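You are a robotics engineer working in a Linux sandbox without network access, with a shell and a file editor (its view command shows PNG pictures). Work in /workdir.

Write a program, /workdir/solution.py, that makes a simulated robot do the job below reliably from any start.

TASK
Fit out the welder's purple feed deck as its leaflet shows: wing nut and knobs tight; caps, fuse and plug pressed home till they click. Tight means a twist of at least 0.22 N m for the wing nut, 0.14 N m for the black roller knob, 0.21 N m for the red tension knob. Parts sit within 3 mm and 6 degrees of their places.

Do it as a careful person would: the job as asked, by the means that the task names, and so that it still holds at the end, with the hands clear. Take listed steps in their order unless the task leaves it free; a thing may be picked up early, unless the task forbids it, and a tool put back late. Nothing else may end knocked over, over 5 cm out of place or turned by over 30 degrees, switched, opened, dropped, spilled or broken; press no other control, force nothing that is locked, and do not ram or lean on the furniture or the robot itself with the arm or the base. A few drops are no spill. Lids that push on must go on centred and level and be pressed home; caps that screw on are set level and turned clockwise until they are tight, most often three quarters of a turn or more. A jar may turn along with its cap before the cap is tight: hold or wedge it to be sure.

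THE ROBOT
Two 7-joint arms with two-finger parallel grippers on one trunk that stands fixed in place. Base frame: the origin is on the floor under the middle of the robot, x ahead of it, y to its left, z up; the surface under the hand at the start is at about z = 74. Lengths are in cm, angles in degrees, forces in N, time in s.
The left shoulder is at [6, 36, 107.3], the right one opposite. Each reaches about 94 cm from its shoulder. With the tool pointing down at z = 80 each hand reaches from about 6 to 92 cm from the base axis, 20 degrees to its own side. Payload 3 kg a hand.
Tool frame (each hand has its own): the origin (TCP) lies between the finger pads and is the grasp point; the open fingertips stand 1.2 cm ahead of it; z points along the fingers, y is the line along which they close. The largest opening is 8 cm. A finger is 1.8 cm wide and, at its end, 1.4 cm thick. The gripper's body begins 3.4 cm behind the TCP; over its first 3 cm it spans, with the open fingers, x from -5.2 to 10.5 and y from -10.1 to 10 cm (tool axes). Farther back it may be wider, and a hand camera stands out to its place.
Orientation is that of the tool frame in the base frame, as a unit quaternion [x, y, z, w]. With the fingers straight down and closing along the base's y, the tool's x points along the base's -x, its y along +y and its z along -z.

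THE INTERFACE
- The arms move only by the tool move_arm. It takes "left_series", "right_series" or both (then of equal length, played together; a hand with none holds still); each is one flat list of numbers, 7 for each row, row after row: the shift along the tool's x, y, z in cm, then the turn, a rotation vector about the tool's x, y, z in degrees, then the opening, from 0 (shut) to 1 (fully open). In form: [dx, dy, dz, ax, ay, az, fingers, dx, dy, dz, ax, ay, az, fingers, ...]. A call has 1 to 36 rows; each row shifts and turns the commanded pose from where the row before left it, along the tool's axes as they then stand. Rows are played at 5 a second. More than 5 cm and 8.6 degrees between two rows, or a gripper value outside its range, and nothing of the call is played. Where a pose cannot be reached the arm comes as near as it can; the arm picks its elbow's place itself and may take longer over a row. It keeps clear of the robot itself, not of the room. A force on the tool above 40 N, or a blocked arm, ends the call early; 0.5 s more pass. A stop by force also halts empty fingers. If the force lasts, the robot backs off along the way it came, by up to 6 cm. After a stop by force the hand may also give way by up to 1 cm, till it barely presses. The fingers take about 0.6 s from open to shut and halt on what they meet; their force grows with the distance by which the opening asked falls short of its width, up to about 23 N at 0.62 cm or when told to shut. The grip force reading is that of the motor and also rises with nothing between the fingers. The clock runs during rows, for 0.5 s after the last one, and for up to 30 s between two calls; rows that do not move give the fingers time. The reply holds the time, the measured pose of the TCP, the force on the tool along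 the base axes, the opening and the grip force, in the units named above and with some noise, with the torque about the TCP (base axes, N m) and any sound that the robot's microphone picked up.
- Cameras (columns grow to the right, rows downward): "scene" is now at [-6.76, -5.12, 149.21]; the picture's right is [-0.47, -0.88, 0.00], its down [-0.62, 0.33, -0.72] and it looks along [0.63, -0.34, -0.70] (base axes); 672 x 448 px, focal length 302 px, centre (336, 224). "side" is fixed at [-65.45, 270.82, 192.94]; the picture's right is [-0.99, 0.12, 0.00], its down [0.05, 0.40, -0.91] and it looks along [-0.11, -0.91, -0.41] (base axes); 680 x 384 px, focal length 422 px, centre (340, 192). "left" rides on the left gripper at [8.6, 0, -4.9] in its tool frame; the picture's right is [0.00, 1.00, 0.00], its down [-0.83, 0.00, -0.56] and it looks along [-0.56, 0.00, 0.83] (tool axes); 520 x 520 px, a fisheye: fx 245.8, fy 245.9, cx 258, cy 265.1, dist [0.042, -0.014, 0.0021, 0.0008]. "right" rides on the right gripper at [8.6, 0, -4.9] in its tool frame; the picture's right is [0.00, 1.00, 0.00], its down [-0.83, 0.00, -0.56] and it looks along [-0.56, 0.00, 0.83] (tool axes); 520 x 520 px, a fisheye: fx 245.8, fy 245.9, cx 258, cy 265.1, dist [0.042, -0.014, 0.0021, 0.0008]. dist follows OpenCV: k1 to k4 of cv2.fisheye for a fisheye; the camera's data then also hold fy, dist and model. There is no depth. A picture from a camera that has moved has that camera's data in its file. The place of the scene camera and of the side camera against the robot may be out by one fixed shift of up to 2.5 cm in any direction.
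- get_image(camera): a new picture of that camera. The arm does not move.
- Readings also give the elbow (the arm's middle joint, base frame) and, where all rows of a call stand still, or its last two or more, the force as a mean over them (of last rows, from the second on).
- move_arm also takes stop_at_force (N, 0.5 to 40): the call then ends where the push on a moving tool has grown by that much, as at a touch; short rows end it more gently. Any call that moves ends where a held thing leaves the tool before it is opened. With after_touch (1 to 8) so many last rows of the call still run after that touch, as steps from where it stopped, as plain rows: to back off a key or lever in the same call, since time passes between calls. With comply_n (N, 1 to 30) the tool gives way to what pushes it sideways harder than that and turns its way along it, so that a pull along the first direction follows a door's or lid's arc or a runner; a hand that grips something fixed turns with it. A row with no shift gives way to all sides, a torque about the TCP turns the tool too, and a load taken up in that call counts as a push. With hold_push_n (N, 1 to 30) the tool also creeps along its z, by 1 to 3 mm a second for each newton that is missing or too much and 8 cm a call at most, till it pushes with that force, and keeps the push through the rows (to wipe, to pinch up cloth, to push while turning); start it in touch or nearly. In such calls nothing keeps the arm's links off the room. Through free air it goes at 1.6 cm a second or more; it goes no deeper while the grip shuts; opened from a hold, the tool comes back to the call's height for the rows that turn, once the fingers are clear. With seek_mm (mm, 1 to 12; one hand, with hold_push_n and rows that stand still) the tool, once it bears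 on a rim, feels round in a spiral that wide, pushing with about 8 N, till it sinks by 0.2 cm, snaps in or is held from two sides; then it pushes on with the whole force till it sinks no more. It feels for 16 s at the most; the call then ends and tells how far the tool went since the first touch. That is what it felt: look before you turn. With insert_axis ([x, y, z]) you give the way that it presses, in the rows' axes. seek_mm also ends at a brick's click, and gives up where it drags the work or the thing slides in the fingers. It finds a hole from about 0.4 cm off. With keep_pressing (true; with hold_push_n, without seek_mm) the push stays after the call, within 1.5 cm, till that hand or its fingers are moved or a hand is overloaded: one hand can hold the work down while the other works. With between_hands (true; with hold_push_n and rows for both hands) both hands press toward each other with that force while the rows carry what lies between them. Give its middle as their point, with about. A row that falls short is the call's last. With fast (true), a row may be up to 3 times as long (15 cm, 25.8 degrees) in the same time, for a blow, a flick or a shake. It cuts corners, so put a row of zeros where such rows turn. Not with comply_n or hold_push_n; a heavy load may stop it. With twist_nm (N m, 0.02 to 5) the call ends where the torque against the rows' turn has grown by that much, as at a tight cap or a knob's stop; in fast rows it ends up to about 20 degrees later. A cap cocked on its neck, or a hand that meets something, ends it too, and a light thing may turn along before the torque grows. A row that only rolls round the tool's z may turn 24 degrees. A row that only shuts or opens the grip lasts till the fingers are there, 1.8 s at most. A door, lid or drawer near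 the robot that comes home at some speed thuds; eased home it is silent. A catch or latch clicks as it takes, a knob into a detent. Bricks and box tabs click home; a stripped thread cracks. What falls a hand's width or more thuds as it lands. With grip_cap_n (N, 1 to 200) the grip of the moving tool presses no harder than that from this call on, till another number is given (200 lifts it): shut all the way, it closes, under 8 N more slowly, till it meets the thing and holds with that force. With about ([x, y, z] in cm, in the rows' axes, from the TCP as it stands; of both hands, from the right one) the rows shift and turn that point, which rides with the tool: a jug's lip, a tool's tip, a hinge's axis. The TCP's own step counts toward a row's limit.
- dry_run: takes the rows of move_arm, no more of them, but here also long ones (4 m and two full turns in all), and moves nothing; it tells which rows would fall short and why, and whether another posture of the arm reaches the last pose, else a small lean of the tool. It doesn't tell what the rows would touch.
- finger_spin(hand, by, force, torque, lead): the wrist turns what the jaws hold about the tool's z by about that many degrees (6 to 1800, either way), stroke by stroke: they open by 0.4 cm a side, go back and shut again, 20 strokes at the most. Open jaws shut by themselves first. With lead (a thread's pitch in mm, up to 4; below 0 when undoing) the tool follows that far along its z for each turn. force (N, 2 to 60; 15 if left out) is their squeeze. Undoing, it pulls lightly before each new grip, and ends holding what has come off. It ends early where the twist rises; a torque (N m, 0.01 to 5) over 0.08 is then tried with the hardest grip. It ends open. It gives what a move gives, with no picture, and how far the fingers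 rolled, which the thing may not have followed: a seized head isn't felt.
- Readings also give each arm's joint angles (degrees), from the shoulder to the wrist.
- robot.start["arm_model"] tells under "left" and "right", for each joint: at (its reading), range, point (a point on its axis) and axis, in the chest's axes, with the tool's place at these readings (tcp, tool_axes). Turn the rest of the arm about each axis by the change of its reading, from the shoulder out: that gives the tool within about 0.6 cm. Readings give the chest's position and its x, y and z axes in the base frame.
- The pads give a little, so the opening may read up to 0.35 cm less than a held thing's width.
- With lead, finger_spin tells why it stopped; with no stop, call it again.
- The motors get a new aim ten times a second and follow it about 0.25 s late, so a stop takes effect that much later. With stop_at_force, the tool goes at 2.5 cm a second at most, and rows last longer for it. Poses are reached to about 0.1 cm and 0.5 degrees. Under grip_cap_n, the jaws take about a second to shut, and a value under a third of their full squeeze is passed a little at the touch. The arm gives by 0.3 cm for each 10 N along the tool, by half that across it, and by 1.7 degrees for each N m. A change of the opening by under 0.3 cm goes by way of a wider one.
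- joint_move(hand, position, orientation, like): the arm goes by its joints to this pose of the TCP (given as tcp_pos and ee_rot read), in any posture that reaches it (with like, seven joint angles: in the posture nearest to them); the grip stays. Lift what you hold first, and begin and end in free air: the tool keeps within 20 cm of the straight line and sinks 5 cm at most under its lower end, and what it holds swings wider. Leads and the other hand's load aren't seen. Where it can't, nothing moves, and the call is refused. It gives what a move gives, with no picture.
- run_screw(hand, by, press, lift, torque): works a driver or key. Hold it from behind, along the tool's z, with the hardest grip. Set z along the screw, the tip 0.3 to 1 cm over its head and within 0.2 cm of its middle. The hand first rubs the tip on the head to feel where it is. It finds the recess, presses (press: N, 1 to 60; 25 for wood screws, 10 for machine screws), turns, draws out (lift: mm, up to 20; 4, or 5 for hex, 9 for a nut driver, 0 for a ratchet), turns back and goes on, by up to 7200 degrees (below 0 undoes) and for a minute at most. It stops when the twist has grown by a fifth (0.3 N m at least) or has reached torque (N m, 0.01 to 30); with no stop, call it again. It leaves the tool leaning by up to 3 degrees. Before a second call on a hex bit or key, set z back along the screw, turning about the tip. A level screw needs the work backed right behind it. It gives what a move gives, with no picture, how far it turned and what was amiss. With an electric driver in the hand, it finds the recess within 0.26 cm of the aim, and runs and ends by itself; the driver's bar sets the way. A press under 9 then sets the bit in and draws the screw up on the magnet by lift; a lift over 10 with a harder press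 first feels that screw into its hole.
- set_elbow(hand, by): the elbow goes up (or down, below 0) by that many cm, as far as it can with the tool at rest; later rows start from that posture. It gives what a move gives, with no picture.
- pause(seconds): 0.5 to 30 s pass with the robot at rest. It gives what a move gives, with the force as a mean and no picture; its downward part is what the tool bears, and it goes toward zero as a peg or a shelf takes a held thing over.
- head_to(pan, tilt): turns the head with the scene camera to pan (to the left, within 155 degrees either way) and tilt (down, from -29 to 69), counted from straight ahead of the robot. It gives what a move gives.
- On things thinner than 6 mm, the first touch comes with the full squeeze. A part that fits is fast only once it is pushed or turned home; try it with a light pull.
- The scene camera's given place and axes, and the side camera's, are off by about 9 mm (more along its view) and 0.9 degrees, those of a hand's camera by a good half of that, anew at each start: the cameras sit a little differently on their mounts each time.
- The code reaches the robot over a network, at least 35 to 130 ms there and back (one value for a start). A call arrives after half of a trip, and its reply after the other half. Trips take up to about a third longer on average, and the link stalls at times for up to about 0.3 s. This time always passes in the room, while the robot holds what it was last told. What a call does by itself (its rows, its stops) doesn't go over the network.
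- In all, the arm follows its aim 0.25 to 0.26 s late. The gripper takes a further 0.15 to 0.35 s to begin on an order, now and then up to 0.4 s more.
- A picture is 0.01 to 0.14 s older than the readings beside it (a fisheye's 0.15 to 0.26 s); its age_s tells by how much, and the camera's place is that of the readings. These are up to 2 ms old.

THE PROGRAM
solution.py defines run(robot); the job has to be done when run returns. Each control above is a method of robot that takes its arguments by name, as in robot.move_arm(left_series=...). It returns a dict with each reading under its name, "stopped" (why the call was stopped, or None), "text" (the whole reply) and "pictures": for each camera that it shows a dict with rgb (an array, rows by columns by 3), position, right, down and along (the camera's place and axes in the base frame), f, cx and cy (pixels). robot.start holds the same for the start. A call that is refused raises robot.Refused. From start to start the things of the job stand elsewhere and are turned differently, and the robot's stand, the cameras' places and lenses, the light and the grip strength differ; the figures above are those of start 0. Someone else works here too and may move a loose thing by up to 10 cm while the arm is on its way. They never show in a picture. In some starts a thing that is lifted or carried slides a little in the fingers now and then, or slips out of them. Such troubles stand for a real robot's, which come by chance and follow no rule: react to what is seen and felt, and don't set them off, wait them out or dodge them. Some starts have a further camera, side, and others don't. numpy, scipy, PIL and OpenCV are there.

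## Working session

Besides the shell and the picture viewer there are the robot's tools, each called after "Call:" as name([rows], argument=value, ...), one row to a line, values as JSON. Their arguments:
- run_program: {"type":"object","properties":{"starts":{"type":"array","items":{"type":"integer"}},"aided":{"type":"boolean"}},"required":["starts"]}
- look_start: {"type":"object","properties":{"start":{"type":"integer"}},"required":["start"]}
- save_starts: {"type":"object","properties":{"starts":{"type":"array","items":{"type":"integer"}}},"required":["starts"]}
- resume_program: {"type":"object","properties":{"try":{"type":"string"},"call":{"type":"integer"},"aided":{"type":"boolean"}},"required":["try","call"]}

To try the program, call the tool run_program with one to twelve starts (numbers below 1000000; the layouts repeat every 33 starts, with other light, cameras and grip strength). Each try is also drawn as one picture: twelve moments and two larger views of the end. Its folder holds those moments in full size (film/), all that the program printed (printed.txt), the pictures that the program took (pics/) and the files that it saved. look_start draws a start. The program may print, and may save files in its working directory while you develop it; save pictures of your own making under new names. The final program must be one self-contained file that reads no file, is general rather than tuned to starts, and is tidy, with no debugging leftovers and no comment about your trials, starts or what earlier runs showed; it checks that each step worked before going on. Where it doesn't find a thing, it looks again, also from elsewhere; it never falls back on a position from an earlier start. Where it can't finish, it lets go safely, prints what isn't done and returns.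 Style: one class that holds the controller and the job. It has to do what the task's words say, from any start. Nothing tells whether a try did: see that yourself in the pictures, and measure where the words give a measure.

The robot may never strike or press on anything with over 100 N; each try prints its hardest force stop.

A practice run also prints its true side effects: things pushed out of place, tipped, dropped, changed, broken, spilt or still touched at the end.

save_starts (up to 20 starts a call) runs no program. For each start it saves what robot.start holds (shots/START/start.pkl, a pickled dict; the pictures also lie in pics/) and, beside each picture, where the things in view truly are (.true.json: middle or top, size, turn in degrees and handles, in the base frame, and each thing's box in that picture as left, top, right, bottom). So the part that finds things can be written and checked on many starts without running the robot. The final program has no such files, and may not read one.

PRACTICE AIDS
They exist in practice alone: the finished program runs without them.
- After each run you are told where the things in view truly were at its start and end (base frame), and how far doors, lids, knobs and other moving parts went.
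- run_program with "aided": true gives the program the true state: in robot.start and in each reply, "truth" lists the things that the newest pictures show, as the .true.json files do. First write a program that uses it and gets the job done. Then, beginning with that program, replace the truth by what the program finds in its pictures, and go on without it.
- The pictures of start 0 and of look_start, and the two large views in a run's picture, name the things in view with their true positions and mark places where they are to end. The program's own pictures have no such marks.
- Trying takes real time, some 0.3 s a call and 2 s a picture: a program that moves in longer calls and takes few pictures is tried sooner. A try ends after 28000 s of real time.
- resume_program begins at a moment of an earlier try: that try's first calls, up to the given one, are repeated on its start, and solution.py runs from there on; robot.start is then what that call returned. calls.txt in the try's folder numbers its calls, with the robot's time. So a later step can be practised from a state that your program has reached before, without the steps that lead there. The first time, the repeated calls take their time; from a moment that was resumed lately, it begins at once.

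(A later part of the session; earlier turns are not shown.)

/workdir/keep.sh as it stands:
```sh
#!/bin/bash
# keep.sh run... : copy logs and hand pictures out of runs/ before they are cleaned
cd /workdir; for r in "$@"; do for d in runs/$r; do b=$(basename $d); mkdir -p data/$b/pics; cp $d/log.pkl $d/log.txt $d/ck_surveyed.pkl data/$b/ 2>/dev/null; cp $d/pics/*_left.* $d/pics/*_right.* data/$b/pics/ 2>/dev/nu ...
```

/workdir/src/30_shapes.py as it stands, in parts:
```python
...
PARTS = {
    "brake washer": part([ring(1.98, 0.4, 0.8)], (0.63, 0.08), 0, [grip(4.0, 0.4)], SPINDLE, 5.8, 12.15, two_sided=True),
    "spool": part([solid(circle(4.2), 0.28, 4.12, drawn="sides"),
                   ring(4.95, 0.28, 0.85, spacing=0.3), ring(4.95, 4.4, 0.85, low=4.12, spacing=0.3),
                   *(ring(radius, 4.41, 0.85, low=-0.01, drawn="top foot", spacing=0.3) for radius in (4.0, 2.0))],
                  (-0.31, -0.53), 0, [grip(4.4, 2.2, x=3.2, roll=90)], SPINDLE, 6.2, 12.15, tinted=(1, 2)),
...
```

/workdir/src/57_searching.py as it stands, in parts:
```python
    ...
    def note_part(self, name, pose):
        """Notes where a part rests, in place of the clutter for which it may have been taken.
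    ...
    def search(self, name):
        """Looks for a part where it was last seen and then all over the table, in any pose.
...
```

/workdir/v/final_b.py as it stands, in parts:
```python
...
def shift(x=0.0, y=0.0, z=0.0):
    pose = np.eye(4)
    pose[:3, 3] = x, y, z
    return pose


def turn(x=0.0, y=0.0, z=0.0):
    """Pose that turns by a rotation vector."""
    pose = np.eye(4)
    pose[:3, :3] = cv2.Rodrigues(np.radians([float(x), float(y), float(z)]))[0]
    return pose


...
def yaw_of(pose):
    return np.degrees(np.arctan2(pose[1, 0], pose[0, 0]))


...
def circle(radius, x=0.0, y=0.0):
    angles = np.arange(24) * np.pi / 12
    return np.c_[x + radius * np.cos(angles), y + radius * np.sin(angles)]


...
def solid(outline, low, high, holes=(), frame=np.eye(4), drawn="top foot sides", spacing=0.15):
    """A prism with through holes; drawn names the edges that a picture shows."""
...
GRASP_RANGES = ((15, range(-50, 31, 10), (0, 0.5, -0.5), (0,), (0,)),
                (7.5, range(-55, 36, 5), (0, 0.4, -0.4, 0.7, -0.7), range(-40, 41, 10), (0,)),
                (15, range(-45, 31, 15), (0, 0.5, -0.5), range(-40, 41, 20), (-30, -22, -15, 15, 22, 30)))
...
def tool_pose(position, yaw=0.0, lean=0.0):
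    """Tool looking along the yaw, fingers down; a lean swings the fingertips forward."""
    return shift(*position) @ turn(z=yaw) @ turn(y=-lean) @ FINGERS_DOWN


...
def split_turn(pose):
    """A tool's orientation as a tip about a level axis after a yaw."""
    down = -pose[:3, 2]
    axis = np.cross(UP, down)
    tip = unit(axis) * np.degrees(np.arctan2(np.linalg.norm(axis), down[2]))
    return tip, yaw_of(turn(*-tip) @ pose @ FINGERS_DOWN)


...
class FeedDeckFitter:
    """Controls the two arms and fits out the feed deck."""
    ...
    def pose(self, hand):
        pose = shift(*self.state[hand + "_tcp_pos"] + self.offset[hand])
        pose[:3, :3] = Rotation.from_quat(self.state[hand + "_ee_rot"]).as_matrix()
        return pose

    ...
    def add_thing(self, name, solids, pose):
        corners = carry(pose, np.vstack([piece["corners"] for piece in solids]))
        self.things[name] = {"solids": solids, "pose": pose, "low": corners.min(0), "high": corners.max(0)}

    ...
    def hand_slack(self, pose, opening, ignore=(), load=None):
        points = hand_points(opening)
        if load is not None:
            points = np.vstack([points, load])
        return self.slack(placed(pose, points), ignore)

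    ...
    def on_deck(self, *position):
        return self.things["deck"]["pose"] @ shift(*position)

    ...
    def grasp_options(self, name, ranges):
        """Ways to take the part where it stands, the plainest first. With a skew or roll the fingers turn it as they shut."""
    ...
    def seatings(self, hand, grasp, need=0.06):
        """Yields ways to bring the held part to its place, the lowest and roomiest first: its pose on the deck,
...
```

```bash
cd /workdir; cut -c1-150 v/o1.txt; for s in 137 139 141 138; do echo == $s; grep -n "passed its limit" runs/052_start$s/replies.txt | cut -c1-260; done
```

```text
040_start113 [] {} 16
031_start26 [] {} 16
040_start114 [] {} 16
040_start112 [] {} 16
040_start115 [] {} 16
040_start117 [] {} 16
040_start116 [] {} 16
040_start118 [] {} 16
040_start119 [] {} 16
040_start121 [] {} 16
040_start120 [] {} 16
040_start122 [] {} 16
040_start123 [] {} 16
041_start104 [] {} 16
041_start100 [] {} 16
041_start124 [] {} 16
041_start125 [] {} 16
041_start127 [] {} 16
041_start126 [] {} 16
041_start128 [] {} 16
041_start129 [] {} 16
041_start131 [] {} 16
041_start130 [] {} 16
041_start132 [] {} 16
041_start135 [] {} 16
== 137
423:[423] move_arm {'right_series': 12, 'stop_at_force': 4} J[9, 20, -1, 131, 0, 29, -97] stops so far: 1, the hardest at 40 N stopped in row 3 (right hand): the force on the tool passed its limit at 40 N (the readings are from after the stop); the commanded p
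== 139
== 141
== 138
```

```bash
cd /workdir && ./keep.sh '052*' >/dev/null 2>&1; awk -F'[][]' '$2>=385 && $2<=450' runs/052_start137/log.txt | cut -c1-220 | head -70; sed -n 415,430p runs/052_start137/replies.txt | cut -c1-200
```

```text
[389] 659.3 picture 58 left [45.51  9.   88.27] yaw 0.35 tip 11.82
[392] 662.0 picture 59 left [52.    9.02 81.27] yaw 0.25 tip 47.65
[392] 662.0 SEARCH black knob [-21.95  30.02   1.  ] 19 0.81 (0, None) None
[392] 662.0 TAKE black knob right lean 0 yaw 0.01 opening 3.80 turns False
[399] 677.0 picture 60 right [37.69  8.98 79.48] yaw 0.34 tip 0.57
[399] 677.0 refit black knob [-21.97  30.03  -0.  ] moved 0.01 yaw 0.01 share 0.88 miss None
[405] 685.8 shut [ 0.04 -0.    0.05] | at [-21.92  30.04   1.7 ] yaw -0.23 F [0.21 0.13 0.01] T [ 0.03 -0.01  0.  ] w 2.50 27.20 None 
[407] 686.6 picture 61 right [37.8   9.08 75.7 ] yaw -0.23 tip 0.36
[407] 686.6 hold black knob moved [-0.    0.03 -0.03] [-0. -0.  0.] share 0.70 true-held None
[410] 694.4 seating 0.00 105.01
[412] 695.2 picture 62 right [ 58.39 -28.5   84.76] yaw 105.44 tip 0.58
[412] 695.2 hold black knob moved [ 0.01 -0.    0.01] [0.02 0.24 0.  ] share 0.40 true-held None
[412] 695.2 deck seen off [0.01 0.01] -0.05 0.78
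[422] 703.7 over () [ 0.07 -0.02  0.95] | at [-1.2  -7.38  9.85] yaw 105.37 F [0.6 0.2 0.2] T [-0.01  0.02 -0.01] w 2.50 26.60 None 
[423] 704.8 down True height 0.67 of 0.60 | at [-1.21 -7.46  9.57] yaw 105.37 F [ 1.7  0.4 -2.5] T [ 0.05 -0.04  0.01] w 2.50 26.80 stopped in row 3 (right hand): the force on the tool passed its limit at 40 N (the readi
[424] 708.4 first stroke | at [-1.21 -7.55  9.51] yaw -74.89 F [-1.7 -3.2  3.6] T [ 0.16 -0.28 -0.02] w 2.50 26.60 None 
[425] 710.2 pull | at [-1.21 -7.55  9.51] yaw -75.14 F [ 4.64 -2.28 -7.85] T [ 0.05 -0.08  0.01] w 2.50 27.00 None 
[431] 720.1 stroke 1 | at [-1.22 -7.5   9.34] yaw -74.89 F [ 1.4  3.5 -1. ] T [ 0.15 -0.19 -0.03] w 2.50 26.80 None 
[435] 728.5 stroke 2 | at [-1.22 -7.46  9.35] yaw -75.05 F [-3.8  2.  -0.6] T [ 0.21 -0.15 -0.05] w 2.51 27.10 None 
[440] 738.0 stroke 3 | at [-1.19 -7.54  9.32] yaw -74.47 F [ 3.5 -0.1 -0.3] T [ 0.05 -0.02 -0.04] w 2.48 26.70 None 
[444] 746.9 stroke 4 | at [-1.2  -7.54  9.36] yaw -74.73 F [ 1.3  2.2 -1.6] T [ 0.02 -0.03 -0.04] w 2.46 26.70 None 
[415] move_arm {'right_series': 1, 'stop_at_force': 10} J[9, 20, -1, 131, 0, 29, -97]
[416] move_arm {'right_series': 1, 'stop_at_force': 10} J[9, 20, -1, 131, 0, 29, -97]
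[417] move_arm {'right_series': 1, 'stop_at_force': 10} J[9, 20, -1, 131, 0, 29, -98]
[418] move_arm {'right_series': 1, 'stop_at_force': 10} J[9, 20, -1, 131, 0, 29, -97]
[419] move_arm {'right_series': 1, 'stop_at_force': 10} J[9, 20, -1, 131, 0, 29, -97]
[420] move_arm {'right_series': 1, 'stop_at_force': 10} J[9, 20, -1, 131, 0, 28, -97]
[421] move_arm {'right_series': 1, 'stop_at_force': 10} J[9, 20, 0, 131, 1, 29, -98]
[422] move_arm {'right_series': 1, 'stop_at_force': 10} J[9, 20, -1, 131, 0, 29, -97]
[423] move_arm {'right_series': 12, 'stop_at_force': 4} J[9, 20, -1, 131, 0, 29, -97] stops so far: 1, the hardest at 40 N stopped in row 3 (right hand): the force on the tool passed its limit at 40 N
[424] move_arm {'right_series': 15, 'hold_push_n': 4} J[40, 24, -30, 130, 23, 31, 67] stops so far: 1, the hardest at 40 N
[425] move_arm {'right_series': 6} J[40, 24, -30, 130, 23, 31, 67] stops so far: 1, the hardest at 40 N
[426] move_arm {'right_series': 1} J[40, 24, -30, 130, 23, 31, 67] stops so far: 1, the hardest at 40 N
[427] move_arm {'right_series': 3} J[40, 24, -30, 130, 23, 31, 67] stops so far: 1, the hardest at 40 N
[428] move_arm {'right_series': 8} J[6, 20, 2, 131, -2, 29, -96] stops so far: 1, the hardest at 40 N
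[429] move_arm {'right_series': 1, 'stop_at_force': 10} J[6, 21, 2, 131, -2, 29, -96] stops so far: 1, the hardest at 40 N
[430] move_arm {'right_series': 3} J[6, 21, 2, 131, -2, 29, -96] stops so far: 1, the hardest at 40 N
```

```bash
cd /workdir && cat lg2.sh; grep -v "picture" runs/052_start137/log.txt | awk -F'[][]' '$2>=600 && $2<=790' | cut -c1-200 | head -60
```

```text
#!/bin/bash
# lg2.sh run pattern : compact grep of a log
cd /workdir; grep -E "$2" runs/$1/log.txt | sed 's/array//g; s/np.float64//g; s/stopped in row \([0-9]*\) ([a-z]* hand): \(.\{24\}\).*/STOP\1 \2/; s/  */ /g; s/\[ /[/g; s/ \]/]/g; s/ None *$//; s/[()]//g; s/ F \[.*T \[[^]]*\]//' | cut -c1-${W:-170}
[608] 1016.5 over (0, 0, 4.5) [-0.01 -0.08  1.57] | at [  0.23 -11.4    9.2 ] yaw 94.36 F [-0.1 -0.3 -0.3] T [-0.01  0.02 -0.01] w 1.25 26.70 None 
[609] 1018.5 down True height 1.28 of 1.20 | at [  0.18 -11.4    8.91] yaw 94.36 F [ 0.3  0.2 -0.4] T [0.   0.   0.01] w 1.25 26.90 stopped in row 7 (right hand): the force on the tool changed by as m
[610] 1035.2 SEEK height 1.33 | at [  0.02 -11.57   8.96] yaw 95.29 F [-0.26  0.03  1.7 ] T [-0.03 -0.01  0.  ] w 1.25 27.10 None 
[618] 1042.1 over (0, 0, -4.5) [-0.01 -0.01  1.59] | at [  0.3  -11.4    9.22] yaw 85.39 F [ 0.1 -1.1 -0.1] T [ 0.03 -0.04  0.  ] w 1.25 26.50 None 
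[619] 1044.3 down True height 1.25 of 1.20 | at [  0.34 -11.44   8.88] yaw 85.39 F [ 0.3 -1.   0. ] T [ 0.    0.02 -0.02] w 1.25 27.80 stopped in row 8 (right hand): the force on the tool changed by a
[620] 1061.7 SEEK height 1.22 | at [  0.3  -11.38   8.85] yaw 86.30 F [ 0.02 -0.08  1.58] T [ 0.04 -0.01  0.03] w 1.25 26.70 None 
[629] 1069.1 over (0, 0, 9.0) [-0.   -0.    1.65] | at [  0.27 -11.41   9.28] yaw 98.90 F [-0.7  0.2 -0.4] T [ 0.01  0.   -0.01] w 1.25 26.70 None 
[630] 1071.1 down True height 1.24 of 1.20 | at [  0.26 -11.54   8.87] yaw 98.90 F [0.4 0.8 0.9] T [ 0.    0.02 -0.01] w 1.25 26.70 stopped in row 7 (right hand): the force on the tool changed by as m
[631] 1087.9 SEEK height 1.33 | at [ -0.27 -11.52   8.96] yaw 98.98 F [-0.31 -0.07  1.54] T [0.01 0.   0.  ] w 1.25 27.40 None 
[637] 1093.2 over (0, 0, -9.0) [-0.02 -0.02  1.62] | at [  0.27 -11.39   9.25] yaw 80.93 F [-0.3 -0.7 -0.9] T [-0.04  0.   -0.03] w 1.25 26.50 None 
[638] 1095.2 down True height 1.25 of 1.20 | at [  0.34 -11.43   8.88] yaw 81.10 F [-0.2 -0.5  0.7] T [-0.01 -0.01  0.01] w 1.25 27.10 stopped in row 7 (right hand): the force on the tool changed by a
[639] 1112.3 SEEK height 1.33 | at [  0.09 -11.35   8.96] yaw 80.43 F [ 0.47 -0.13  1.55] T [ 0.01  0.01 -0.02] w 1.25 27.30 None 
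[640] 1113.1 TROUBLE the outlet guide does not go onto its place
[642] 1115.9 SET DOWN outlet guide tilt 0.18
[647] 1127.3 hold outlet guide moved [ 0.    0.   -0.01] [ 0.    0.14 -0.  ] share 0.50 true-held None
[651] 1134.4 CHECKPOINT lost outlet guide651
[660] 1150.1 SEARCH outlet guide [-21.89  29.98   1.  ] 19 0.66 (0, None) None
[673] 1173.3 SEARCH outlet guide [-21.68  30.11   1.65] 13 0.67 (0, None) None
[673] 1173.3 TAKE outlet guide right lean 0 yaw 0.03 opening 2.50 turns False
[682] 1189.5 refit outlet guide [-21.59  30.04  -0.  ] moved 0.04 yaw 0.51 share 0.79 miss None
[686] 1196.5 shut [-0.  0. -0.] | at [-21.1   30.02   3.2 ] yaw 0.34 F [-0.26  0.04  0.12] T [-0.02 -0.04  0.01] w 1.26 27.10 None 
[688] 1197.3 hold outlet guide moved [0.01 0.02 0.  ] [-0. -0.  0.] share 0.79 true-held None
[691] 1204.6 seating 0.00 90.03
[693] 1205.4 hold outlet guide moved [-0.01 -0.02 -0.01] [ 0.11 -0.24 -0.  ] share 0.66 true-held None
[693] 1205.4 deck seen off [-0.01 -0.05] -0.05 0.77
[697] 1209.6 over () [-0.01  0.    1.57] | at [  0.28 -10.9    8.77] yaw 90.32 F [ 0.4 -0.6 -0.9] T [-0.01  0.01  0.  ] w 1.26 26.60 None 
[698] 1213.3 down True height 0.02 of 1.20 | at [  0.31 -10.97   7.22] yaw 90.32 F [-0.9 -1.  -0.1] T [0.   0.01 0.02] w 1.26 27.20 stopped in row 15 (right hand): the force on the tool changed by as 
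[702] 1217.4 DONE outlet guide -0.03 0.75 None
[702] 1217.4 CHECKPOINT outlet guide
[702] 1217.4 TAKE pressure arm right lean 0 yaw 71.23 opening 2.00 turns False
[706] 1222.0 refit pressure arm [  5.78 -20.84  -0.  ] moved 0.00 yaw -18.64 share 0.82 miss None
[712] 1230.9 shut [ 0.  0. -0.] | at [  5.44 -21.98   2.35] yaw 71.45 F [ 0.   -0.17 -0.09] T [0.01 0.04 0.  ] w 0.73 26.90 None 
[714] 1231.7 hold pressure arm moved [-0.01  0.02 -0.04] [-0. -0.  0.] share 0.74 true-held None
[716] 1237.1 seating 0.00 0.03
[718] 1238.0 hold pressure arm moved [-0.01 -0.   -0.  ] [-0.04 -0.14 -0.  ] share 0.69 true-held None
[718] 1238.0 deck seen off [ 0.07 -0.11] -0.53 0.84
[728] 1246.8 over () [ 0.08 -0.06  2.21] | at [ 1.55 -7.56  9.76] yaw -0.57 F [-0.6  0.4 -1.5] T [ 0.01 -0.01  0.  ] w 0.73 26.50 None 
[729] 1251.4 down True height 0.00 of 1.80 | at [ 1.61 -7.48  7.55] yaw -0.57 F [-0.5  0.1  1.2] T [ 0.05  0.   -0.03] w 0.73 27.10 stopped in row 20 (right hand): the force on the tool changed by as 
[733] 1255.4 DONE pressure arm 0.02 0.68 None
[733] 1255.4 CHECKPOINT pressure arm
[733] 1255.4 TAKE idler bearing right lean 0 yaw 0.01 opening 3.60 turns False
[737] 1261.7 refit idler bearing [ 16.96 -26.22  -0.  ] moved 0.03 yaw 0.01 share 0.83 miss None
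[742] 1269.7 shut [-0.01 -0.   -0.06] | at [ 17.46 -26.22   1.24] yaw 0.00 F [-0.12 -0.05  0.04] T [0.02 0.02 0.03] w 2.30 26.90 None 
[744] 1270.5 hold idler bearing moved [-0.01  0.02 -0.02] [ 0. -0.  0.] share 0.71 true-held None
[746] 1274.6 seating 0.15 -0.50
[748] 1275.4 hold idler bearing moved [-0.01  0.01  0.28] [-0.05 -0.28  0.  ] share 0.67 true-held None
[748] 1275.4 deck seen off [-0.06  0.02] 0.60 0.87
[755] 1281.8 over () [ 0.02 -0.01  2.  ] | at [ 2.11 -7.52  9.72] yaw -0.00 F [ 0.6  0.6 -0.8] T [ 0.   -0.02  0.01] w 2.25 26.80 None 
[756] 1285.6 down False height 0.07 of 1.70 | at [ 2.14 -7.6   7.79] yaw 0.46 F [-0.2  1.3 -0.1] T [ 0.03 -0.03  0.01] w 2.25 27.20 None 
[760] 1289.8 DONE idler bearing 0.01 0.61 None
[760] 1289.8 CHECKPOINT idler bearing
[760] 1289.8 TAKE green cap right lean -10 yaw 0.01 opening 2.90 turns False
[764] 1297.0 refit green cap [-19.78 -21.58  -0.  ] moved 0.08 yaw 0.01 share 0.61 miss None
[770] 1305.9 shut [ 0.06 -0.   -0.05] | at [-19.74 -21.56   1.53] yaw -0.12 F [-0.07 -0.01  0.28] T [0.03 0.02 0.03] w 1.59 26.80 None 
[772] 1306.6 hold green cap moved [-0.   -0.01 -0.  ] [ 0. -0. -0.] share 0.67 true-held None
[774] 1312.1 seating 0.00 0.10
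[776] 1312.9 hold green cap moved [-0.   -0.    0.02] [-0.    0.08 -0.  ] share 0.61 true-held None
[776] 1312.9 deck seen off [ 0.01 -0.03] -0.01 0.84
[785] 1320.9 over () [ 0.14 -0.17  1.21] | at [ 2.98 -2.68  8.99] yaw -0.35 F [  9.5 -23.    9.1] T [ 2.05  0.54 -0.81] w 1.59 26.70 None 
[786] 1323.2 down True height 0.86 of 0.75 | at [ 3.01 -2.61  8.64] yaw -0.00 F [-0.5 -2.8  1.3] T [ 0.3   0.06 -0.01] w 1.59 27.10 stopped in row 8 (right hand): the force on the tool changed by as m
```

```bash
cd /workdir && grep -v "picture" runs/052_start137/log.txt | awk -F'[][]' '$2>=545 && $2<=606' | cut -c1-170 | head -40; echo; grep -v "picture" runs/052_start137/log.txt | awk -F'[][]' '$2>=785 && $2<=815' | cut -c1-170; sed -n 775,787p runs/052_start137/replies.txt | cut -c1-170; grep -n "picture" runs/052_start137/log.txt | awk -F'[][]' '($2>=560 && $2<=606) || ($2>=770 && $2<=800)' | cut -c1-120
```

```text
[546] 927.5 hold inlet guide moved [-0.02  0.02 -0.05] [0. 0. 0.] share 0.67 true-held None
[549] 934.5 seating 0.00 90.01
[551] 935.3 hold inlet guide moved [-0.01 -0.01 -0.01] [ 0.06 -0.23  0.  ] share 0.67 true-held None
[551] 935.3 deck seen off [-0.02  0.03] -0.05 0.83
[555] 939.2 over () [-0.    0.03  1.49] | at [ 0.29 -4.12  8.69] yaw 90.16 F [-0.3  0.3  0.6] T [ 0.01  0.01 -0.01] w 1.24 26.90 None 
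[556] 943.2 down True height -0.00 of 1.20 | at [ 0.26 -4.17  7.2 ] yaw 90.16 F [0.5 0.  1.1] T [-0.02  0.01  0.04] w 1.24 27.20 stopped in row 16 (right hand): the force
[560] 947.3 DONE inlet guide 0.01 0.76 None
[560] 947.3 CHECKPOINT inlet guide
[560] 947.3 TAKE outlet guide right lean 30 yaw -63.18 opening 1.90 turns False
[565] 957.4 refit outlet guide [  9.17 -34.28  -0.  ] moved 0.04 yaw 116.55 share 0.60 miss None
[570] 965.4 shut [0.   0.   0.01] | at [  9.16 -34.28   3.49] yaw -63.76 F [-0.1  -0.16 -0.04] T [ 0.02  0.01 -0.02] w 1.24 26.50 None 
[572] 966.2 hold outlet guide moved [-0.    0.03 -0.01] [-0.  0.  0.] share 0.73 true-held None
[577] 980.3 seating 0.00 90.01
[579] 981.1 hold outlet guide moved [ 0.03 -0.02  0.05] [ 0.09  0.1  -0.05] share 0.60 true-held None
[579] 981.1 deck seen off [0.01 0.11] 0.02 0.76
[587] 988.5 over () [ 0.03 -0.01  1.55] | at [  0.32 -11.43   9.05] yaw 89.92 F [ 0.6 -0.4  0.8] T [-0.02  0.03  0.03] w 1.25 27.10 None 
[588] 989.7 down True height 1.37 of 1.20 | at [  0.32 -11.41   8.87] yaw 89.92 F [0.7 0.2 0.3] T [0.   0.   0.01] w 1.25 27.20 stopped in row 3 (right hand): the force o
[589] 995.5 SEEK height 1.40 | at [  0.39 -11.     8.9 ] yaw 90.59 F [-0.22 -0.3   1.62] T [-0.01  0.   -0.01] w 1.25 27.20 stopped in row 5 (right hand): it sank and bea
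[593] 998.1 hold outlet guide moved [ 0.06 -0.02  0.12] [ 0.11 -0.13 -0.07] share 0.54 true-held None
[593] 998.1 deck seen off [-0.02 -0.08] 0.02 0.86
[596] 1001.4 over () [-0.01 -0.03  1.56] | at [  0.27 -11.41   9.19] yaw 89.83 F [-0.3  0.2 -0.4] T [0.   0.01 0.03] w 1.25 27.10 None 
[597] 1003.4 down True height 1.25 of 1.20 | at [  0.26 -11.41   8.88] yaw 89.83 F [ 0.1 -0.3 -0.7] T [0.   0.   0.01] w 1.25 27.50 stopped in row 7 (right hand): the for
[598] 1008.7 SEEK height 1.26 | at [  0.36 -11.05   8.89] yaw 90.42 F [ 0.39 -0.45  1.39] T [-0.01 -0.01  0.03] w 1.25 26.60 stopped in row 5 (right hand): it sank and be

[785] 1320.9 over () [ 0.14 -0.17  1.21] | at [ 2.98 -2.68  8.99] yaw -0.35 F [  9.5 -23.    9.1] T [ 2.05  0.54 -0.81] w 1.59 26.70 None 
[786] 1323.2 down True height 0.86 of 0.75 | at [ 3.01 -2.61  8.64] yaw -0.00 F [-0.5 -2.8  1.3] T [ 0.3   0.06 -0.01] w 1.59 27.10 stopped in row 8 (right hand): the for
[787] 1336.1 SEEK height 0.84 | at [ 2.32 -2.87  8.62] yaw 3.57 F [-0.2 -0.8  2.1] T [ 0.18 -0.05 -0.02] w 1.59 27.10 None 
[791] 1338.7 hold green cap moved [0.   0.   0.01] [-0.    0.18  0.  ] share 0.64 true-held None
[791] 1338.7 deck seen off [ 0.03 -0.  ] 0.01 0.81
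[801] 1347.8 over () [ 0.03 -0.14  1.2 ] | at [ 2.88 -2.65  8.98] yaw -0.23 F [  2.3 -22.4  11.6] T [ 2.28  0.22 -0.22] w 1.59 26.70 None 
[802] 1349.4 down True height 0.78 of 0.75 | at [ 2.77 -1.91  8.56] yaw -0.35 F [-1.1  1.6  3.3] T [0.03 0.01 0.  ] w 1.58 27.10 stopped in row 5 (right hand): the force 
[803] 1366.2 SEEK height 0.79 | at [ 2.88 -1.71  8.57] yaw -0.69 F [-0.2   0.14  2.14] T [-0.01 -0.03 -0.01] w 1.58 26.70 None 
[813] 1374.3 over (np.float64(0.35), np.float64(0.0), 0) [ 0.4  -0.05  1.09] | at [ 3.24 -2.54  8.87] yaw -0.35 F [-0.8 -0.1  0.3] T [-0.02 -0.01  0.04] w 1.58 26.50 None
[814] 1376.1 down True height 0.83 of 0.75 | at [ 3.17 -2.6   8.61] yaw -0.35 F [-0.4 -0.1  1.3] T [-0.02  0.02 -0.01] w 1.58 27.50 stopped in row 6 (right hand): the for
[815] 1386.7 SEEK height 0.08 | at [ 2.8  -2.49  7.86] yaw -0.35 F [-0.23 -0.11  1.97] T [ 0.02 -0.03  0.02] w 1.58 27.20 stopped in row 5 (right hand): it sank and bears
[775] move_arm {'right_series': 1} J[34, 32, -23, 112, 19, 50, -1] stops so far: 1, the hardest at 40 N
[776] get_image {'camera': 'right'} 
[777] move_arm {'right_series': 1} J[34, 32, -23, 112, 19, 50, -1] stops so far: 1, the hardest at 40 N
[778] move_arm {'right_series': 5, 'stop_at_force': 7} J[33, 33, -22, 112, 20, 49, -1] stops so far: 1, the hardest at 40 N
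[779] move_arm {'right_series': 1, 'stop_at_force': 10} J[33, 33, -22, 112, 20, 49, -1] stops so far: 1, the hardest at 40 N
[780] move_arm {'right_series': 1, 'stop_at_force': 10} J[33, 33, -22, 112, 20, 49, -1] stops so far: 1, the hardest at 40 N
[781] move_arm {'right_series': 1, 'stop_at_force': 10} J[33, 32, -22, 112, 20, 49, -1] stops so far: 1, the hardest at 40 N
[782] move_arm {'right_series': 1, 'stop_at_force': 10} J[33, 33, -22, 112, 20, 49, -1] stops so far: 1, the hardest at 40 N
[783] move_arm {'right_series': 1, 'stop_at_force': 10} J[33, 33, -22, 112, 20, 49, -1] stops so far: 1, the hardest at 40 N
[784] move_arm {'right_series': 1, 'stop_at_force': 10} J[33, 33, -22, 112, 20, 49, -1] stops so far: 1, the hardest at 40 N
[785] move_arm {'right_series': 1, 'stop_at_force': 10} J[33, 32, -22, 112, 19, 49, -1] stops so far: 1, the hardest at 40 N
[786] move_arm {'right_series': 14, 'stop_at_force': 7} J[32, 33, -21, 112, 20, 48, -2] stops so far: 1, the hardest at 40 N stopped in row 8 (right hand): the force on t
[787] move_arm {'right_series': 5, 'hold_push_n': 2, 'seek_mm': 2.5, 'insert_axis': [-0.16947286782917614, -0.00945685622076005, 0.9854894798729078]} J[32, 32, -21, 114, 
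268:[560] 947.3 picture 72 right [ 59.98 -25.02  85.2 ] yaw 90.16 tip 0.00
272:[565] 957.4 picture 73 right [ 68.94 -55.1   81.51] yaw -62.74 tip 30.01
275:[572] 966.2 picture 74 right [ 68.9  -55.23  77.49] yaw -63.76 tip 30.05
278:[579] 981.1 picture 75 right [ 60.08 -32.33  84.35] yaw 90.08 tip 30.26
284:[593] 998.1 picture 76 right [ 60.21 -31.88  84.38] yaw 90.59 tip 29.59
363:[772] 1306.6 picture 96 right [ 40.04 -42.53  75.53] yaw -0.12 tip 9.76
366:[776] 1312.9 picture 97 right [ 62.74 -23.72  83.96] yaw 0.00 tip 10.10
372:[791] 1338.7 picture 98 right [ 62.09 -23.76  84.1 ] yaw 3.57 tip 9.07
```

```bash
cd /workdir && cat > t84.py <<'E'
from offj import *
import pickle
def load(p):
    j=FeedDeckFitter.__new__(FeedDeckFitter); n,keep,j.state,_=pickle.load(open(p,'rb')); j.__dict__.update(keep); j.note=lambda *a,**k:None; j.true_miss=lambda *a:None; return j
if __name__=='__main__':
  for r in sys.argv[1:]:
    j=load(f'runs/{r}/ck_plug.pkl'); print(r,'model wing yaw',round(yaw_of(j.things['wing nut']['pose'])))
  j=load('runs/052_start137/ck_idler_bearing.pkl'); pose=j.things['wing nut']['pose']
  tool=j.on_deck()@tool_pose((2.98,-2.68,8.99),0,-10)
  for yaw in (round(yaw_of(pose)),-18,0,28,60,120):
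    j.add_thing('wing nut',PARTS['wing nut']['solids'],shift(*pose[:3,3])@turn(z=yaw)); print(yaw,round(j.hand_slack(tool,1.6,['deck']),2),round(j.hand_slack(shift(z=-1.2)@tool,1.6,['deck','pressure arm']),2))
E
python3 t84.py 052_start137 052_start138 052_start139 052_start141; for s in 137 139 141; do grep -v " move_arm$\| get_image$\| joint_move$" runs/050_start$s/calls.txt | head -5; done
cat > t85.py <<'E'
import re,glob
for p in sorted(glob.glob('runs/0[45][0-2]_*/log.txt')):
    name=None; out=[]
    for l in open(p):
        m=re.search(r'TAKE ([a-z ]+) (right|left) lean (\S+)',l)
        if m: name=m[1]+' '+m[3]
        m=re.search(r' (over|shut) .* F \[([^\]]*)\] T \[([^\]]*)\]',l)
        if m:
            F=[float(x) for x in m[2].split()]
            if max(map(abs,F))>5: out.append((l.split()[0],m[1],name,F))
    if out: print(p.split('/')[1],out[:3])
E
python3 t85.py | cut -c1-260
```

```text
052_start137 model wing yaw 105
052_start138 model wing yaw 105
052_start139 model wing yaw -75
052_start141 model wing yaw 105
105 0.35 0.23
-18 -0.07 -0.16
0 0.44 0.23
28 0.62 0.23
60 0.63 0.23
120 -0.08 -0.01
040_start112 [('[139]', 'over', 'spool 0', [0.8, -0.3, -5.1])]
040_start113 [('[119]', 'over', 'spool 0', [0.9, -0.3, -5.1])]
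040_start115 [('[124]', 'over', 'spool 0', [0.4, -0.7, -5.1])]
040_start117 [('[135]', 'over', 'spool 0', [-1.0, -0.3, -5.7])]
040_start118 [('[182]', 'over', 'spool 0', [-0.2, -0.6, -5.7]), ('[192]', 'over', 'spool 0', [0.3, -0.5, -5.4])]
040_start119 [('[135]', 'over', 'spool 0', [0.0, 0.8, -5.2])]
040_start122 [('[119]', 'over', 'spool 0', [0.3, -0.6, -5.4])]
041_start100 [('[134]', 'over', 'spool 0', [1.2, 0.2, -5.1]), ('[142]', 'over', 'spool 0', [-0.1, -0.6, -5.5])]
041_start104 [('[131]', 'over', 'spool 0', [1.1, 0.1, -5.4]), ('[699]', 'over', 'green cap -10', [6.4, -22.8, 8.1])]
041_start124 [('[567]', 'over', 'black knob 0', [-2.1, 0.2, 14.2])]
041_start125 [('[131]', 'over', 'spool 0', [0.3, 0.2, -5.2])]
041_start126 [('[174]', 'over', 'spool 0', [-0.3, -0.2, -5.2])]
041_start130 [('[132]', 'over', 'spool 0', [0.8, -0.6, -5.6])]
041_start132 [('[137]', 'over', 'spool 0', [-0.8, 0.2, -5.7])]
052_start137 [('[785]', 'over', 'green cap -10', [9.5, -23.0, 9.1]), ('[801]', 'over', 'green cap -10', [2.3, -22.4, 11.6])]
052_start139 [('[133]', 'over', 'spool 0', [0.0, -1.0, -5.9])]
052_start141 [('[120]', 'over', 'spool 0', [0.0, -0.5, -5.9])]
```

```bash
cd /workdir && cat > t86.py <<'E'
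import glob,pickle,numpy as np
order='wing_nut drive_roller black_knob inlet_guide outlet_guide pressure_arm idler_bearing green_cap yellow_cap red_knob fuse plug'.split()
n=0
for d in sorted(glob.glob('runs/0[34][0-9]_*')):
    for name,first in (('wing nut',0),('black roller knob',2),('red tension knob',9)):
        ys=[]
        for k in order[first:]:
            try: t=pickle.load(open(f'{d}/ck_{k}.pkl','rb'))[3].get(name)
            except Exception: t=None
            if t: ys.append((k,t['yaw']))
        if len(ys)>1:
            n+=name=='wing nut'
            ch=[(b[0],round((b[1]-a[1]+180)%360-180)) for a,b in zip(ys,ys[1:]) if abs((b[1]-a[1]+180)%360-180)>1.5]
            if ch: print(d[5:],name,ys[0][1],ch)
print(n)
E
python3 t86.py | cut -c1-200; W=150 ./lg2.sh 052_start137 'twist|tight|TIGHT' | head -20; grep -n "dev$" src/70_mounting.py | cut -c1-200
```

```text
031_start31 black roller knob -152.0 [('outlet_guide', -18), ('plug', -3)]
034_start5 wing nut -18.0 [('green_cap', 17)]
041_start104 wing nut -17.0 [('green_cap', 10)]
52
[324] 559.7 twist 120.89 | at [0.5 8.18 14.12] yaw -15.63 w 1.53 27.00
[325] 560.9 twist 124.89 | at [0.5 8.18 14.12] yaw -19.70 w 1.53 26.90
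[326] 562.1 twist 128.89 | at [0.51 8.17 14.12] yaw -23.43 w 1.53 27.30
[327] 563.2 twist 132.89 | at [0.52 8.17 14.12] yaw -27.29 w 1.53 27.40
[328] 564.4 twist 136.89 | at [0.53 8.16 14.11] yaw -31.47 w 1.52 26.80
[329] 565.6 twist 140.89 | at [0.49 8.18 14.12] yaw -35.17 w 1.55 26.90
[330] 567.6 twist 144.89 | at [0.49 8.18 14.12] yaw -39.26 w 1.56 26.90
[331] 568.8 twist 148.89 | at [0.48 8.18 14.12] yaw -43.07 w 1.57 26.60
[332] 570.0 twist 152.89 | at [0.48 8.18 14.12] yaw -47.03 w 1.57 27.00
[333] 571.1 twist 156.89 | at [0.47 8.19 14.12] yaw -50.67 w 1.58 27.50
[485] 820.0 twist 172.71 | at [-1.2 -7.51 9.02] yaw -66.90 w 2.50 27.10
[486] 821.2 twist 176.71 | at [-1.2 -7.51 9.02] yaw -71.04 w 2.50 27.20
[487] 822.4 twist 180.71 | at [-1.2 -7.51 9.02] yaw -74.89 w 2.50 27.20
[494] 831.1 twist 4.04 | at [-1.2 -7.52 8.92] yaw 102.34 w 2.48 27.00
[965] 1619.5 twist 13.74 | at [2.75 -12.5 8.71] yaw 121.59 w 2.67 26.80
[967] 1621.7 twist 25.97 | at [2.75 -12.5 8.7] yaw 109.95 w 2.67 26.80
[968] 1622.8 twist 29.97 | at [2.75 -12.5 8.7] yaw 105.85 w 2.67 27.50
[969] 1624.0 twist 33.97 | at [2.75 -12.5 8.7] yaw 101.93 w 2.67 26.80
[970] 1625.2 twist 37.97 | at [2.75 -12.49 8.7] yaw 97.87 w 2.67 27.40
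[971] 1626.4 twist 41.97 | at [2.75 -12.49 8.69] yaw 93.97 w 2.67 26.80
10:        self.note("deck seen off", (pose - deck)[:2, 3], yaw_of(pose) - yaw_of(deck), share)  #dev
34:            self.note("seating", seating["short"], split_turn(seating["tool"])[1])  #dev
64:            self.tell(hand, "down", touched, "height", height(), "of", spec["travel"])  #dev
70:            self.tell(hand, "SEEK", "height", height())  #dev
83:                self.tell(hand, "over", offset, (inverse(self.on_deck() @ seating["place"]) @ self.held_pose(hand))[:3, 3])  #dev
102:            self.tell(hand, "first stroke")  #dev
105:            self.tell(hand, "pull")  #dev
144:                    self.tell(hand, "  twist", turned())  #dev
145:                    self.spy(hand, name)  #dev
149:            self.tell(hand, "stroke", stroke)  #dev
170:            self.tell(hand, "press", proud, self.heard)  #dev
183:            self.note("DOUBT", name, height, merit)  #dev
186:        self.note("DONE", name, height, merit, self.true_miss(name, seat))  #dev
```

```bash
cd /workdir && grep -E "twist|SPY|true" runs/034_start5/log.txt | grep -v "true-held" | sed -E 's/\| at.*T \[/T [/; s/ w .*//' | head -30 | cut -c1-120; echo; awk '/TAKE outlet guide/,/DONE outlet guide/' runs/031_start31/log.txt | grep -v picture | cut -c1-175 | head -30
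```

```text
[287] 479.8   twist 100.93 T [ 0.16 -0.09  0.15]
[288] 481.0   twist 104.93 T [0.   0.04 0.26]
[289] 482.2   twist 108.93 T [-0.01 -0.03  0.22]
[290] 483.3   twist 112.93 T [0.08 0.01 0.2 ]
[291] 484.5   twist 116.93 T [-0.03 -0.03  0.08]
[292] 485.8   twist 120.93 T [-0.06 -0.01  0.1 ]
[293] 486.9   twist 124.93 T [-0.01 -0.05 -0.07]
[295] 489.2   twist 143.14 T [ 0.14 -0.07  0.08]
[296] 490.3   twist 147.14 T [-0.11  0.05  0.32]
[297] 491.6   twist 151.14 T [-0.06 -0.05  0.43]
[467] 771.2   twist 176.46 T [-0.04  0.01  0.19]
[468] 772.4   twist 180.46 T [0.05 0.02 0.2 ]
[472] 778.9   twist 4.00 T [-0.02  0.    0.25]
[809] 1301.7   twist 13.13 T [ 0.29 -0.18  0.01]
[811] 1303.7   twist 17.64 T [ 0.21 -0.17  0.04]
[813] 1305.7   twist 22.16 T [-0.23  0.15  0.17]
[814] 1306.8   twist 26.16 T [ 0.2  -0.16  0.15]
[815] 1308.0   twist 30.16 T [-0.07  0.28  0.33]
[816] 1309.2   twist 34.16 T [-0.13  0.38  0.25]
[817] 1310.4   twist 38.16 T [-0.06 -0.24  0.32]
[818] 1311.5   twist 42.16 T [-0.08  0.2   0.44]

[888] 1490.3 TAKE outlet guide right lean 0 yaw -3.90 opening 2.50 turns False
[892] 1496.2 refit outlet guide [ 16.27 -27.34  -0.01] moved 0.04 yaw -3.01 share 0.72 miss (array([ 0.03,  0.04, -0.05]), 0)
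[896] 1503.6 shut [ 0.04 -0.   -0.01] | at [ 16.82 -27.34   3.19] yaw -3.32 F [-0.19 -0.14 -0.07] T [-0.02  0.03  0.01] w 1.23 39.60 None 
[898] 1504.4 hold outlet guide moved [-0.01 -0.01 -0.02] [ 0. -0. -0.] share 0.67 true-held (array([0.03, 0.  , 0.04]), 0)
[901] 1508.7 TESTDROP outlet guide plain | at [ 16.73 -27.28   6.12] yaw -3.32 F [0.04 0.18 0.08] T [-0.01 -0.05 -0.02] w 2.27 0.00 None 
[901] 1508.7 TROUBLE test drop
[904] 1512.9 CHECKPOINT lost outlet guide904
[910] 1519.9 SEARCH outlet guide [ 16.15 -27.25   0.99] 19 0.71 (0, (array([ 0.05,  0.02, -0.05]), 0)) (array([ 16.31, -27.3 ,  -0.01]), 176.0, 0)
[910] 1519.9 TAKE outlet guide right lean 0 yaw -2.95 opening 2.50 turns False
[914] 1528.2 refit outlet guide [ 16.25 -27.33  -0.01] moved 0.02 yaw -2.80 share 0.76 miss (array([ 0.05,  0.04, -0.05]), 0)
[918] 1535.7 shut [ 0.03 -0.    0.05] | at [ 16.79 -27.33   3.14] yaw -2.64 F [-0.03  0.11 -0.1 ] T [-0.01  0.01  0.03] w 1.28 39.40 None 
[920] 1536.5 hold outlet guide moved [-0.02  0.03 -0.03] [0. 0. 0.] share 0.55 true-held (array([ 0.04, -0.  ,  0.15]), 0)
[922] 1542.6 seating 0.00 89.96
[924] 1543.4 hold outlet guide moved [-0.01 -0.01 -0.31] [ 0.08 -0.22  0.  ] share 0.63 true-held (array([0.04, 0.09, 0.14]), 0)
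[924] 1543.4 deck seen off [-0.    0.04] -0.03 0.77
[926] 1545.7 over [-0.2  -0.35  2.66] | at [  0.62 -11.07   9.61] yaw 89.35 F [-0.6 -0.1 -2. ] T [0.01 0.09 0.01] w 1.28 38.80 stopped in row 1 (right hand): the force on the 
[927] 1549.6 down True height 1.23 of 1.20 | at [  0.68 -11.13   8.18] yaw 90.00 F [-0.4  0.1  0. ] T [-0.03  0.    0.04] w 1.28 38.60 stopped in row 17 (right hand): the forc
[928] 1561.1 SEEK height -0.04 [ 0.03 -0.01 -0.03] | at [  0.29 -10.81   6.91] yaw 89.92 F [-0.45 -0.23  1.29] T [0.   0.03 0.01] w 1.28 39.10 stopped in row 5 (right hand): i
[933] 1566.1 DONE outlet guide -0.01 0.78 (array([-0.01,  0.09, -0.06]), 0)
```

```bash
cd /workdir && cat > t87.py <<'E'
from t84 import *
order=list(PARTS)
disc=[solid(circle(1.1),0,.3),solid(circle(1.7),.2,.8),solid(circle(2.1),.7,1.3),solid(circle(2.35),1.2,2.4)]
for name in order[5:]:
    prev=order[order.index(name)-1].replace(' ','_')
    j=load(f'runs/052_start137/ck_{prev}.pkl'); pose=j.things['wing nut']['pose']
    j.things={k:t for k,t in j.things.items() if k not in PARTS or k in j.mounted}
    j.note_part(name,j.on_deck(-20,10))
    gs={}
    for g in j.grasp_options(name,GRASP_RANGES[0]):
        if g['lean'] in (0,-10,-20,-30,10,30) and abs(g['seat'][0,3])<9: gs.setdefault((g['lean'],g['width']),g)
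    print(name)
    for key in sorted(gs,key=lambda k:(k[1],abs(k[0])))[:6]:
        out=[]
        for sol in (PARTS['wing nut']['solids'],disc):
            j.add_thing('wing nut',sol,pose)
            S=list(j.seatings('right',gs[key])); out.append((len(S),S and (round(split_turn(S[0]['tool'])[1]),round(S[0]['short'],2))))
        print('   ',key,out,'' if out[0][1]==out[1][1] else '<<<')
E
python3 t87.py | sed 's/np.float64//g'
```

```text
drive roller
    (0, 3.0) [(4, (0, (0.0))), (4, (0, (0.0)))] 
    (-10, 3.0) [(4, (0, (0.0))), (4, (0, (0.0)))] 
    (10, 3.0) [(4, (0, (0.0))), (4, (0, (0.0)))] 
    (-20, 3.0) [(4, (0, (0.0))), (4, (0, (0.0)))] 
    (-30, 3.0) [(3, (0, (0.0))), (3, (0, (0.0)))] 
    (30, 3.0) [(2, (90, (0.0))), (2, (90, (0.0)))] 
black knob
    (0, 2.6) [(24, (105, (0.0))), (24, (105, (0.0)))] 
    (-10, 2.6) [(0, []), (0, [])] 
    (10, 2.6) [(0, []), (0, [])] 
    (-20, 2.6) [(0, []), (0, [])] 
    (-30, 2.6) [(0, []), (0, [])] 
    (30, 2.6) [(0, []), (0, [])] 
inlet guide
    (0, 1.3) [(0, []), (0, [])] 
    (-10, 1.3) [(0, []), (0, [])] 
    (10, 1.3) [(0, []), (0, [])] 
    (-20, 1.3) [(1, (-90, (0.65))), (1, (-90, (0.65)))] 
    (-30, 1.3) [(0, []), (0, [])] 
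    (30, 1.3) [(0, []), (0, [])] 
outlet guide
    (0, 1.3) [(0, []), (0, [])] 
    (-10, 1.3) [(0, []), (0, [])] 
    (10, 1.3) [(0, []), (0, [])] 
    (-20, 1.3) [(2, (-90, (0.4))), (2, (-90, (0.4)))] 
    (-30, 1.3) [(2, (-90, (0.0))), (2, (-90, (0.0)))] 
    (30, 1.3) [(2, (90, (0.0))), (2, (90, (0.0)))] 
pressure arm
    (0, 0.8) [(1, (-180, (0.0))), (1, (-180, (0.0)))] 
    (-10, 0.8) [(1, (-180, (0.0))), (1, (-180, (0.0)))] 
    (10, 0.8) [(1, (-180, (0.0))), (1, (-180, (0.0)))] 
    (-20, 0.8) [(1, (-180, (0.0))), (1, (-180, (0.0)))] 
    (-30, 0.8) [(0, []), (0, [])] 
    (30, 0.8) [(1, (-180, (0.25))), (1, (-180, (0.25)))] 
idler bearing
    (0, 2.4) [(10, (15, (0.9))), (10, (15, (0.9)))] 
    (-10, 2.4) [(8, (15, (0.65))), (8, (15, (0.65)))] 
    (10, 2.4) [(8, (15, (0.9))), (8, (15, (0.9)))] 
    (-20, 2.4) [(6, (15, (0.65))), (6, (15, (0.65)))] 
    (-30, 2.4) [(5, (0, (0.65))), (5, (0, (0.65)))] 
    (30, 2.4) [(6, (-15, (0.65))), (6, (-15, (0.65)))] 
green cap
    (0, 1.7) [(6, (-15, (0.0))), (4, (-15, (0.0)))] 
    (-10, 1.7) [(7, (0, (0.0))), (3, (-15, (0.0)))] <<<
    (10, 1.7) [(7, (30, (0.0))), (3, (45, (0.0)))] <<<
    (-20, 1.7) [(3, (0, (0.0))), (2, (-120, (0.0)))] <<<
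    (-30, 1.7) [(3, (0, (0.2))), (3, (0, (0.2)))] 
    (30, 1.7) [(5, (30, (0.0))), (5, (30, (0.0)))] 
yellow cap
    (0, 1.4) [(10, (15, (0.0))), (10, (15, (0.0)))] 
    (-10, 1.4) [(8, (15, (0.0))), (8, (15, (0.0)))] 
    (10, 1.4) [(8, (15, (0.0))), (8, (15, (0.0)))] 
    (-20, 1.4) [(6, (0, (0.0))), (6, (0, (0.0)))] 
    (-30, 1.4) [(3, (0, (0.0))), (3, (0, (0.0)))] 
    (30, 1.4) [(4, (-15, (0.0))), (4, (-15, (0.0)))] 
red knob
    (0, 2.8) [(24, (135, (0.0))), (24, (135, (0.0)))] 
    (-10, 2.8) [(0, []), (0, [])] 
    (10, 2.8) [(0, []), (0, [])] 
    (-20, 2.8) [(0, []), (0, [])] 
    (-30, 2.8) [(0, []), (0, [])] 
    (30, 2.8) [(0, []), (0, [])] 
fuse
    (0, 1.2) [(2, (90, (0.1))), (2, (90, (0.1)))] 
    (-10, 1.2) [(2, (90, (0.1))), (2, (90, (0.1)))] 
    (10, 1.2) [(2, (90, (0.1))), (2, (90, (0.1)))] 
    (-20, 1.2) [(2, (90, (0.1))), (2, (90, (0.1)))] 
    (-30, 1.2) [(2, (90, (0.1))), (2, (90, (0.1)))] 
    (30, 1.2) [(2, (-90, (0.1))), (2, (-90, (0.1)))] 
plug
    (0, 1.4) [(2, (90, (0.0))), (2, (90, (0.0)))] 
    (-10, 1.4) [(2, (90, (0.0))), (2, (90, (0.0)))] 
    (10, 1.4) [(2, (90, (0.0))), (2, (90, (0.0)))] 
    (-20, 1.4) [(2, (90, (0.0))), (2, (90, (0.0)))] 
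    (-30, 1.4) [(2, (-90, (0.0))), (2, (-90, (0.0)))] 
    (30, 1.4) [(2, (90, (0.0))), (2, (90, (0.0)))] 
```

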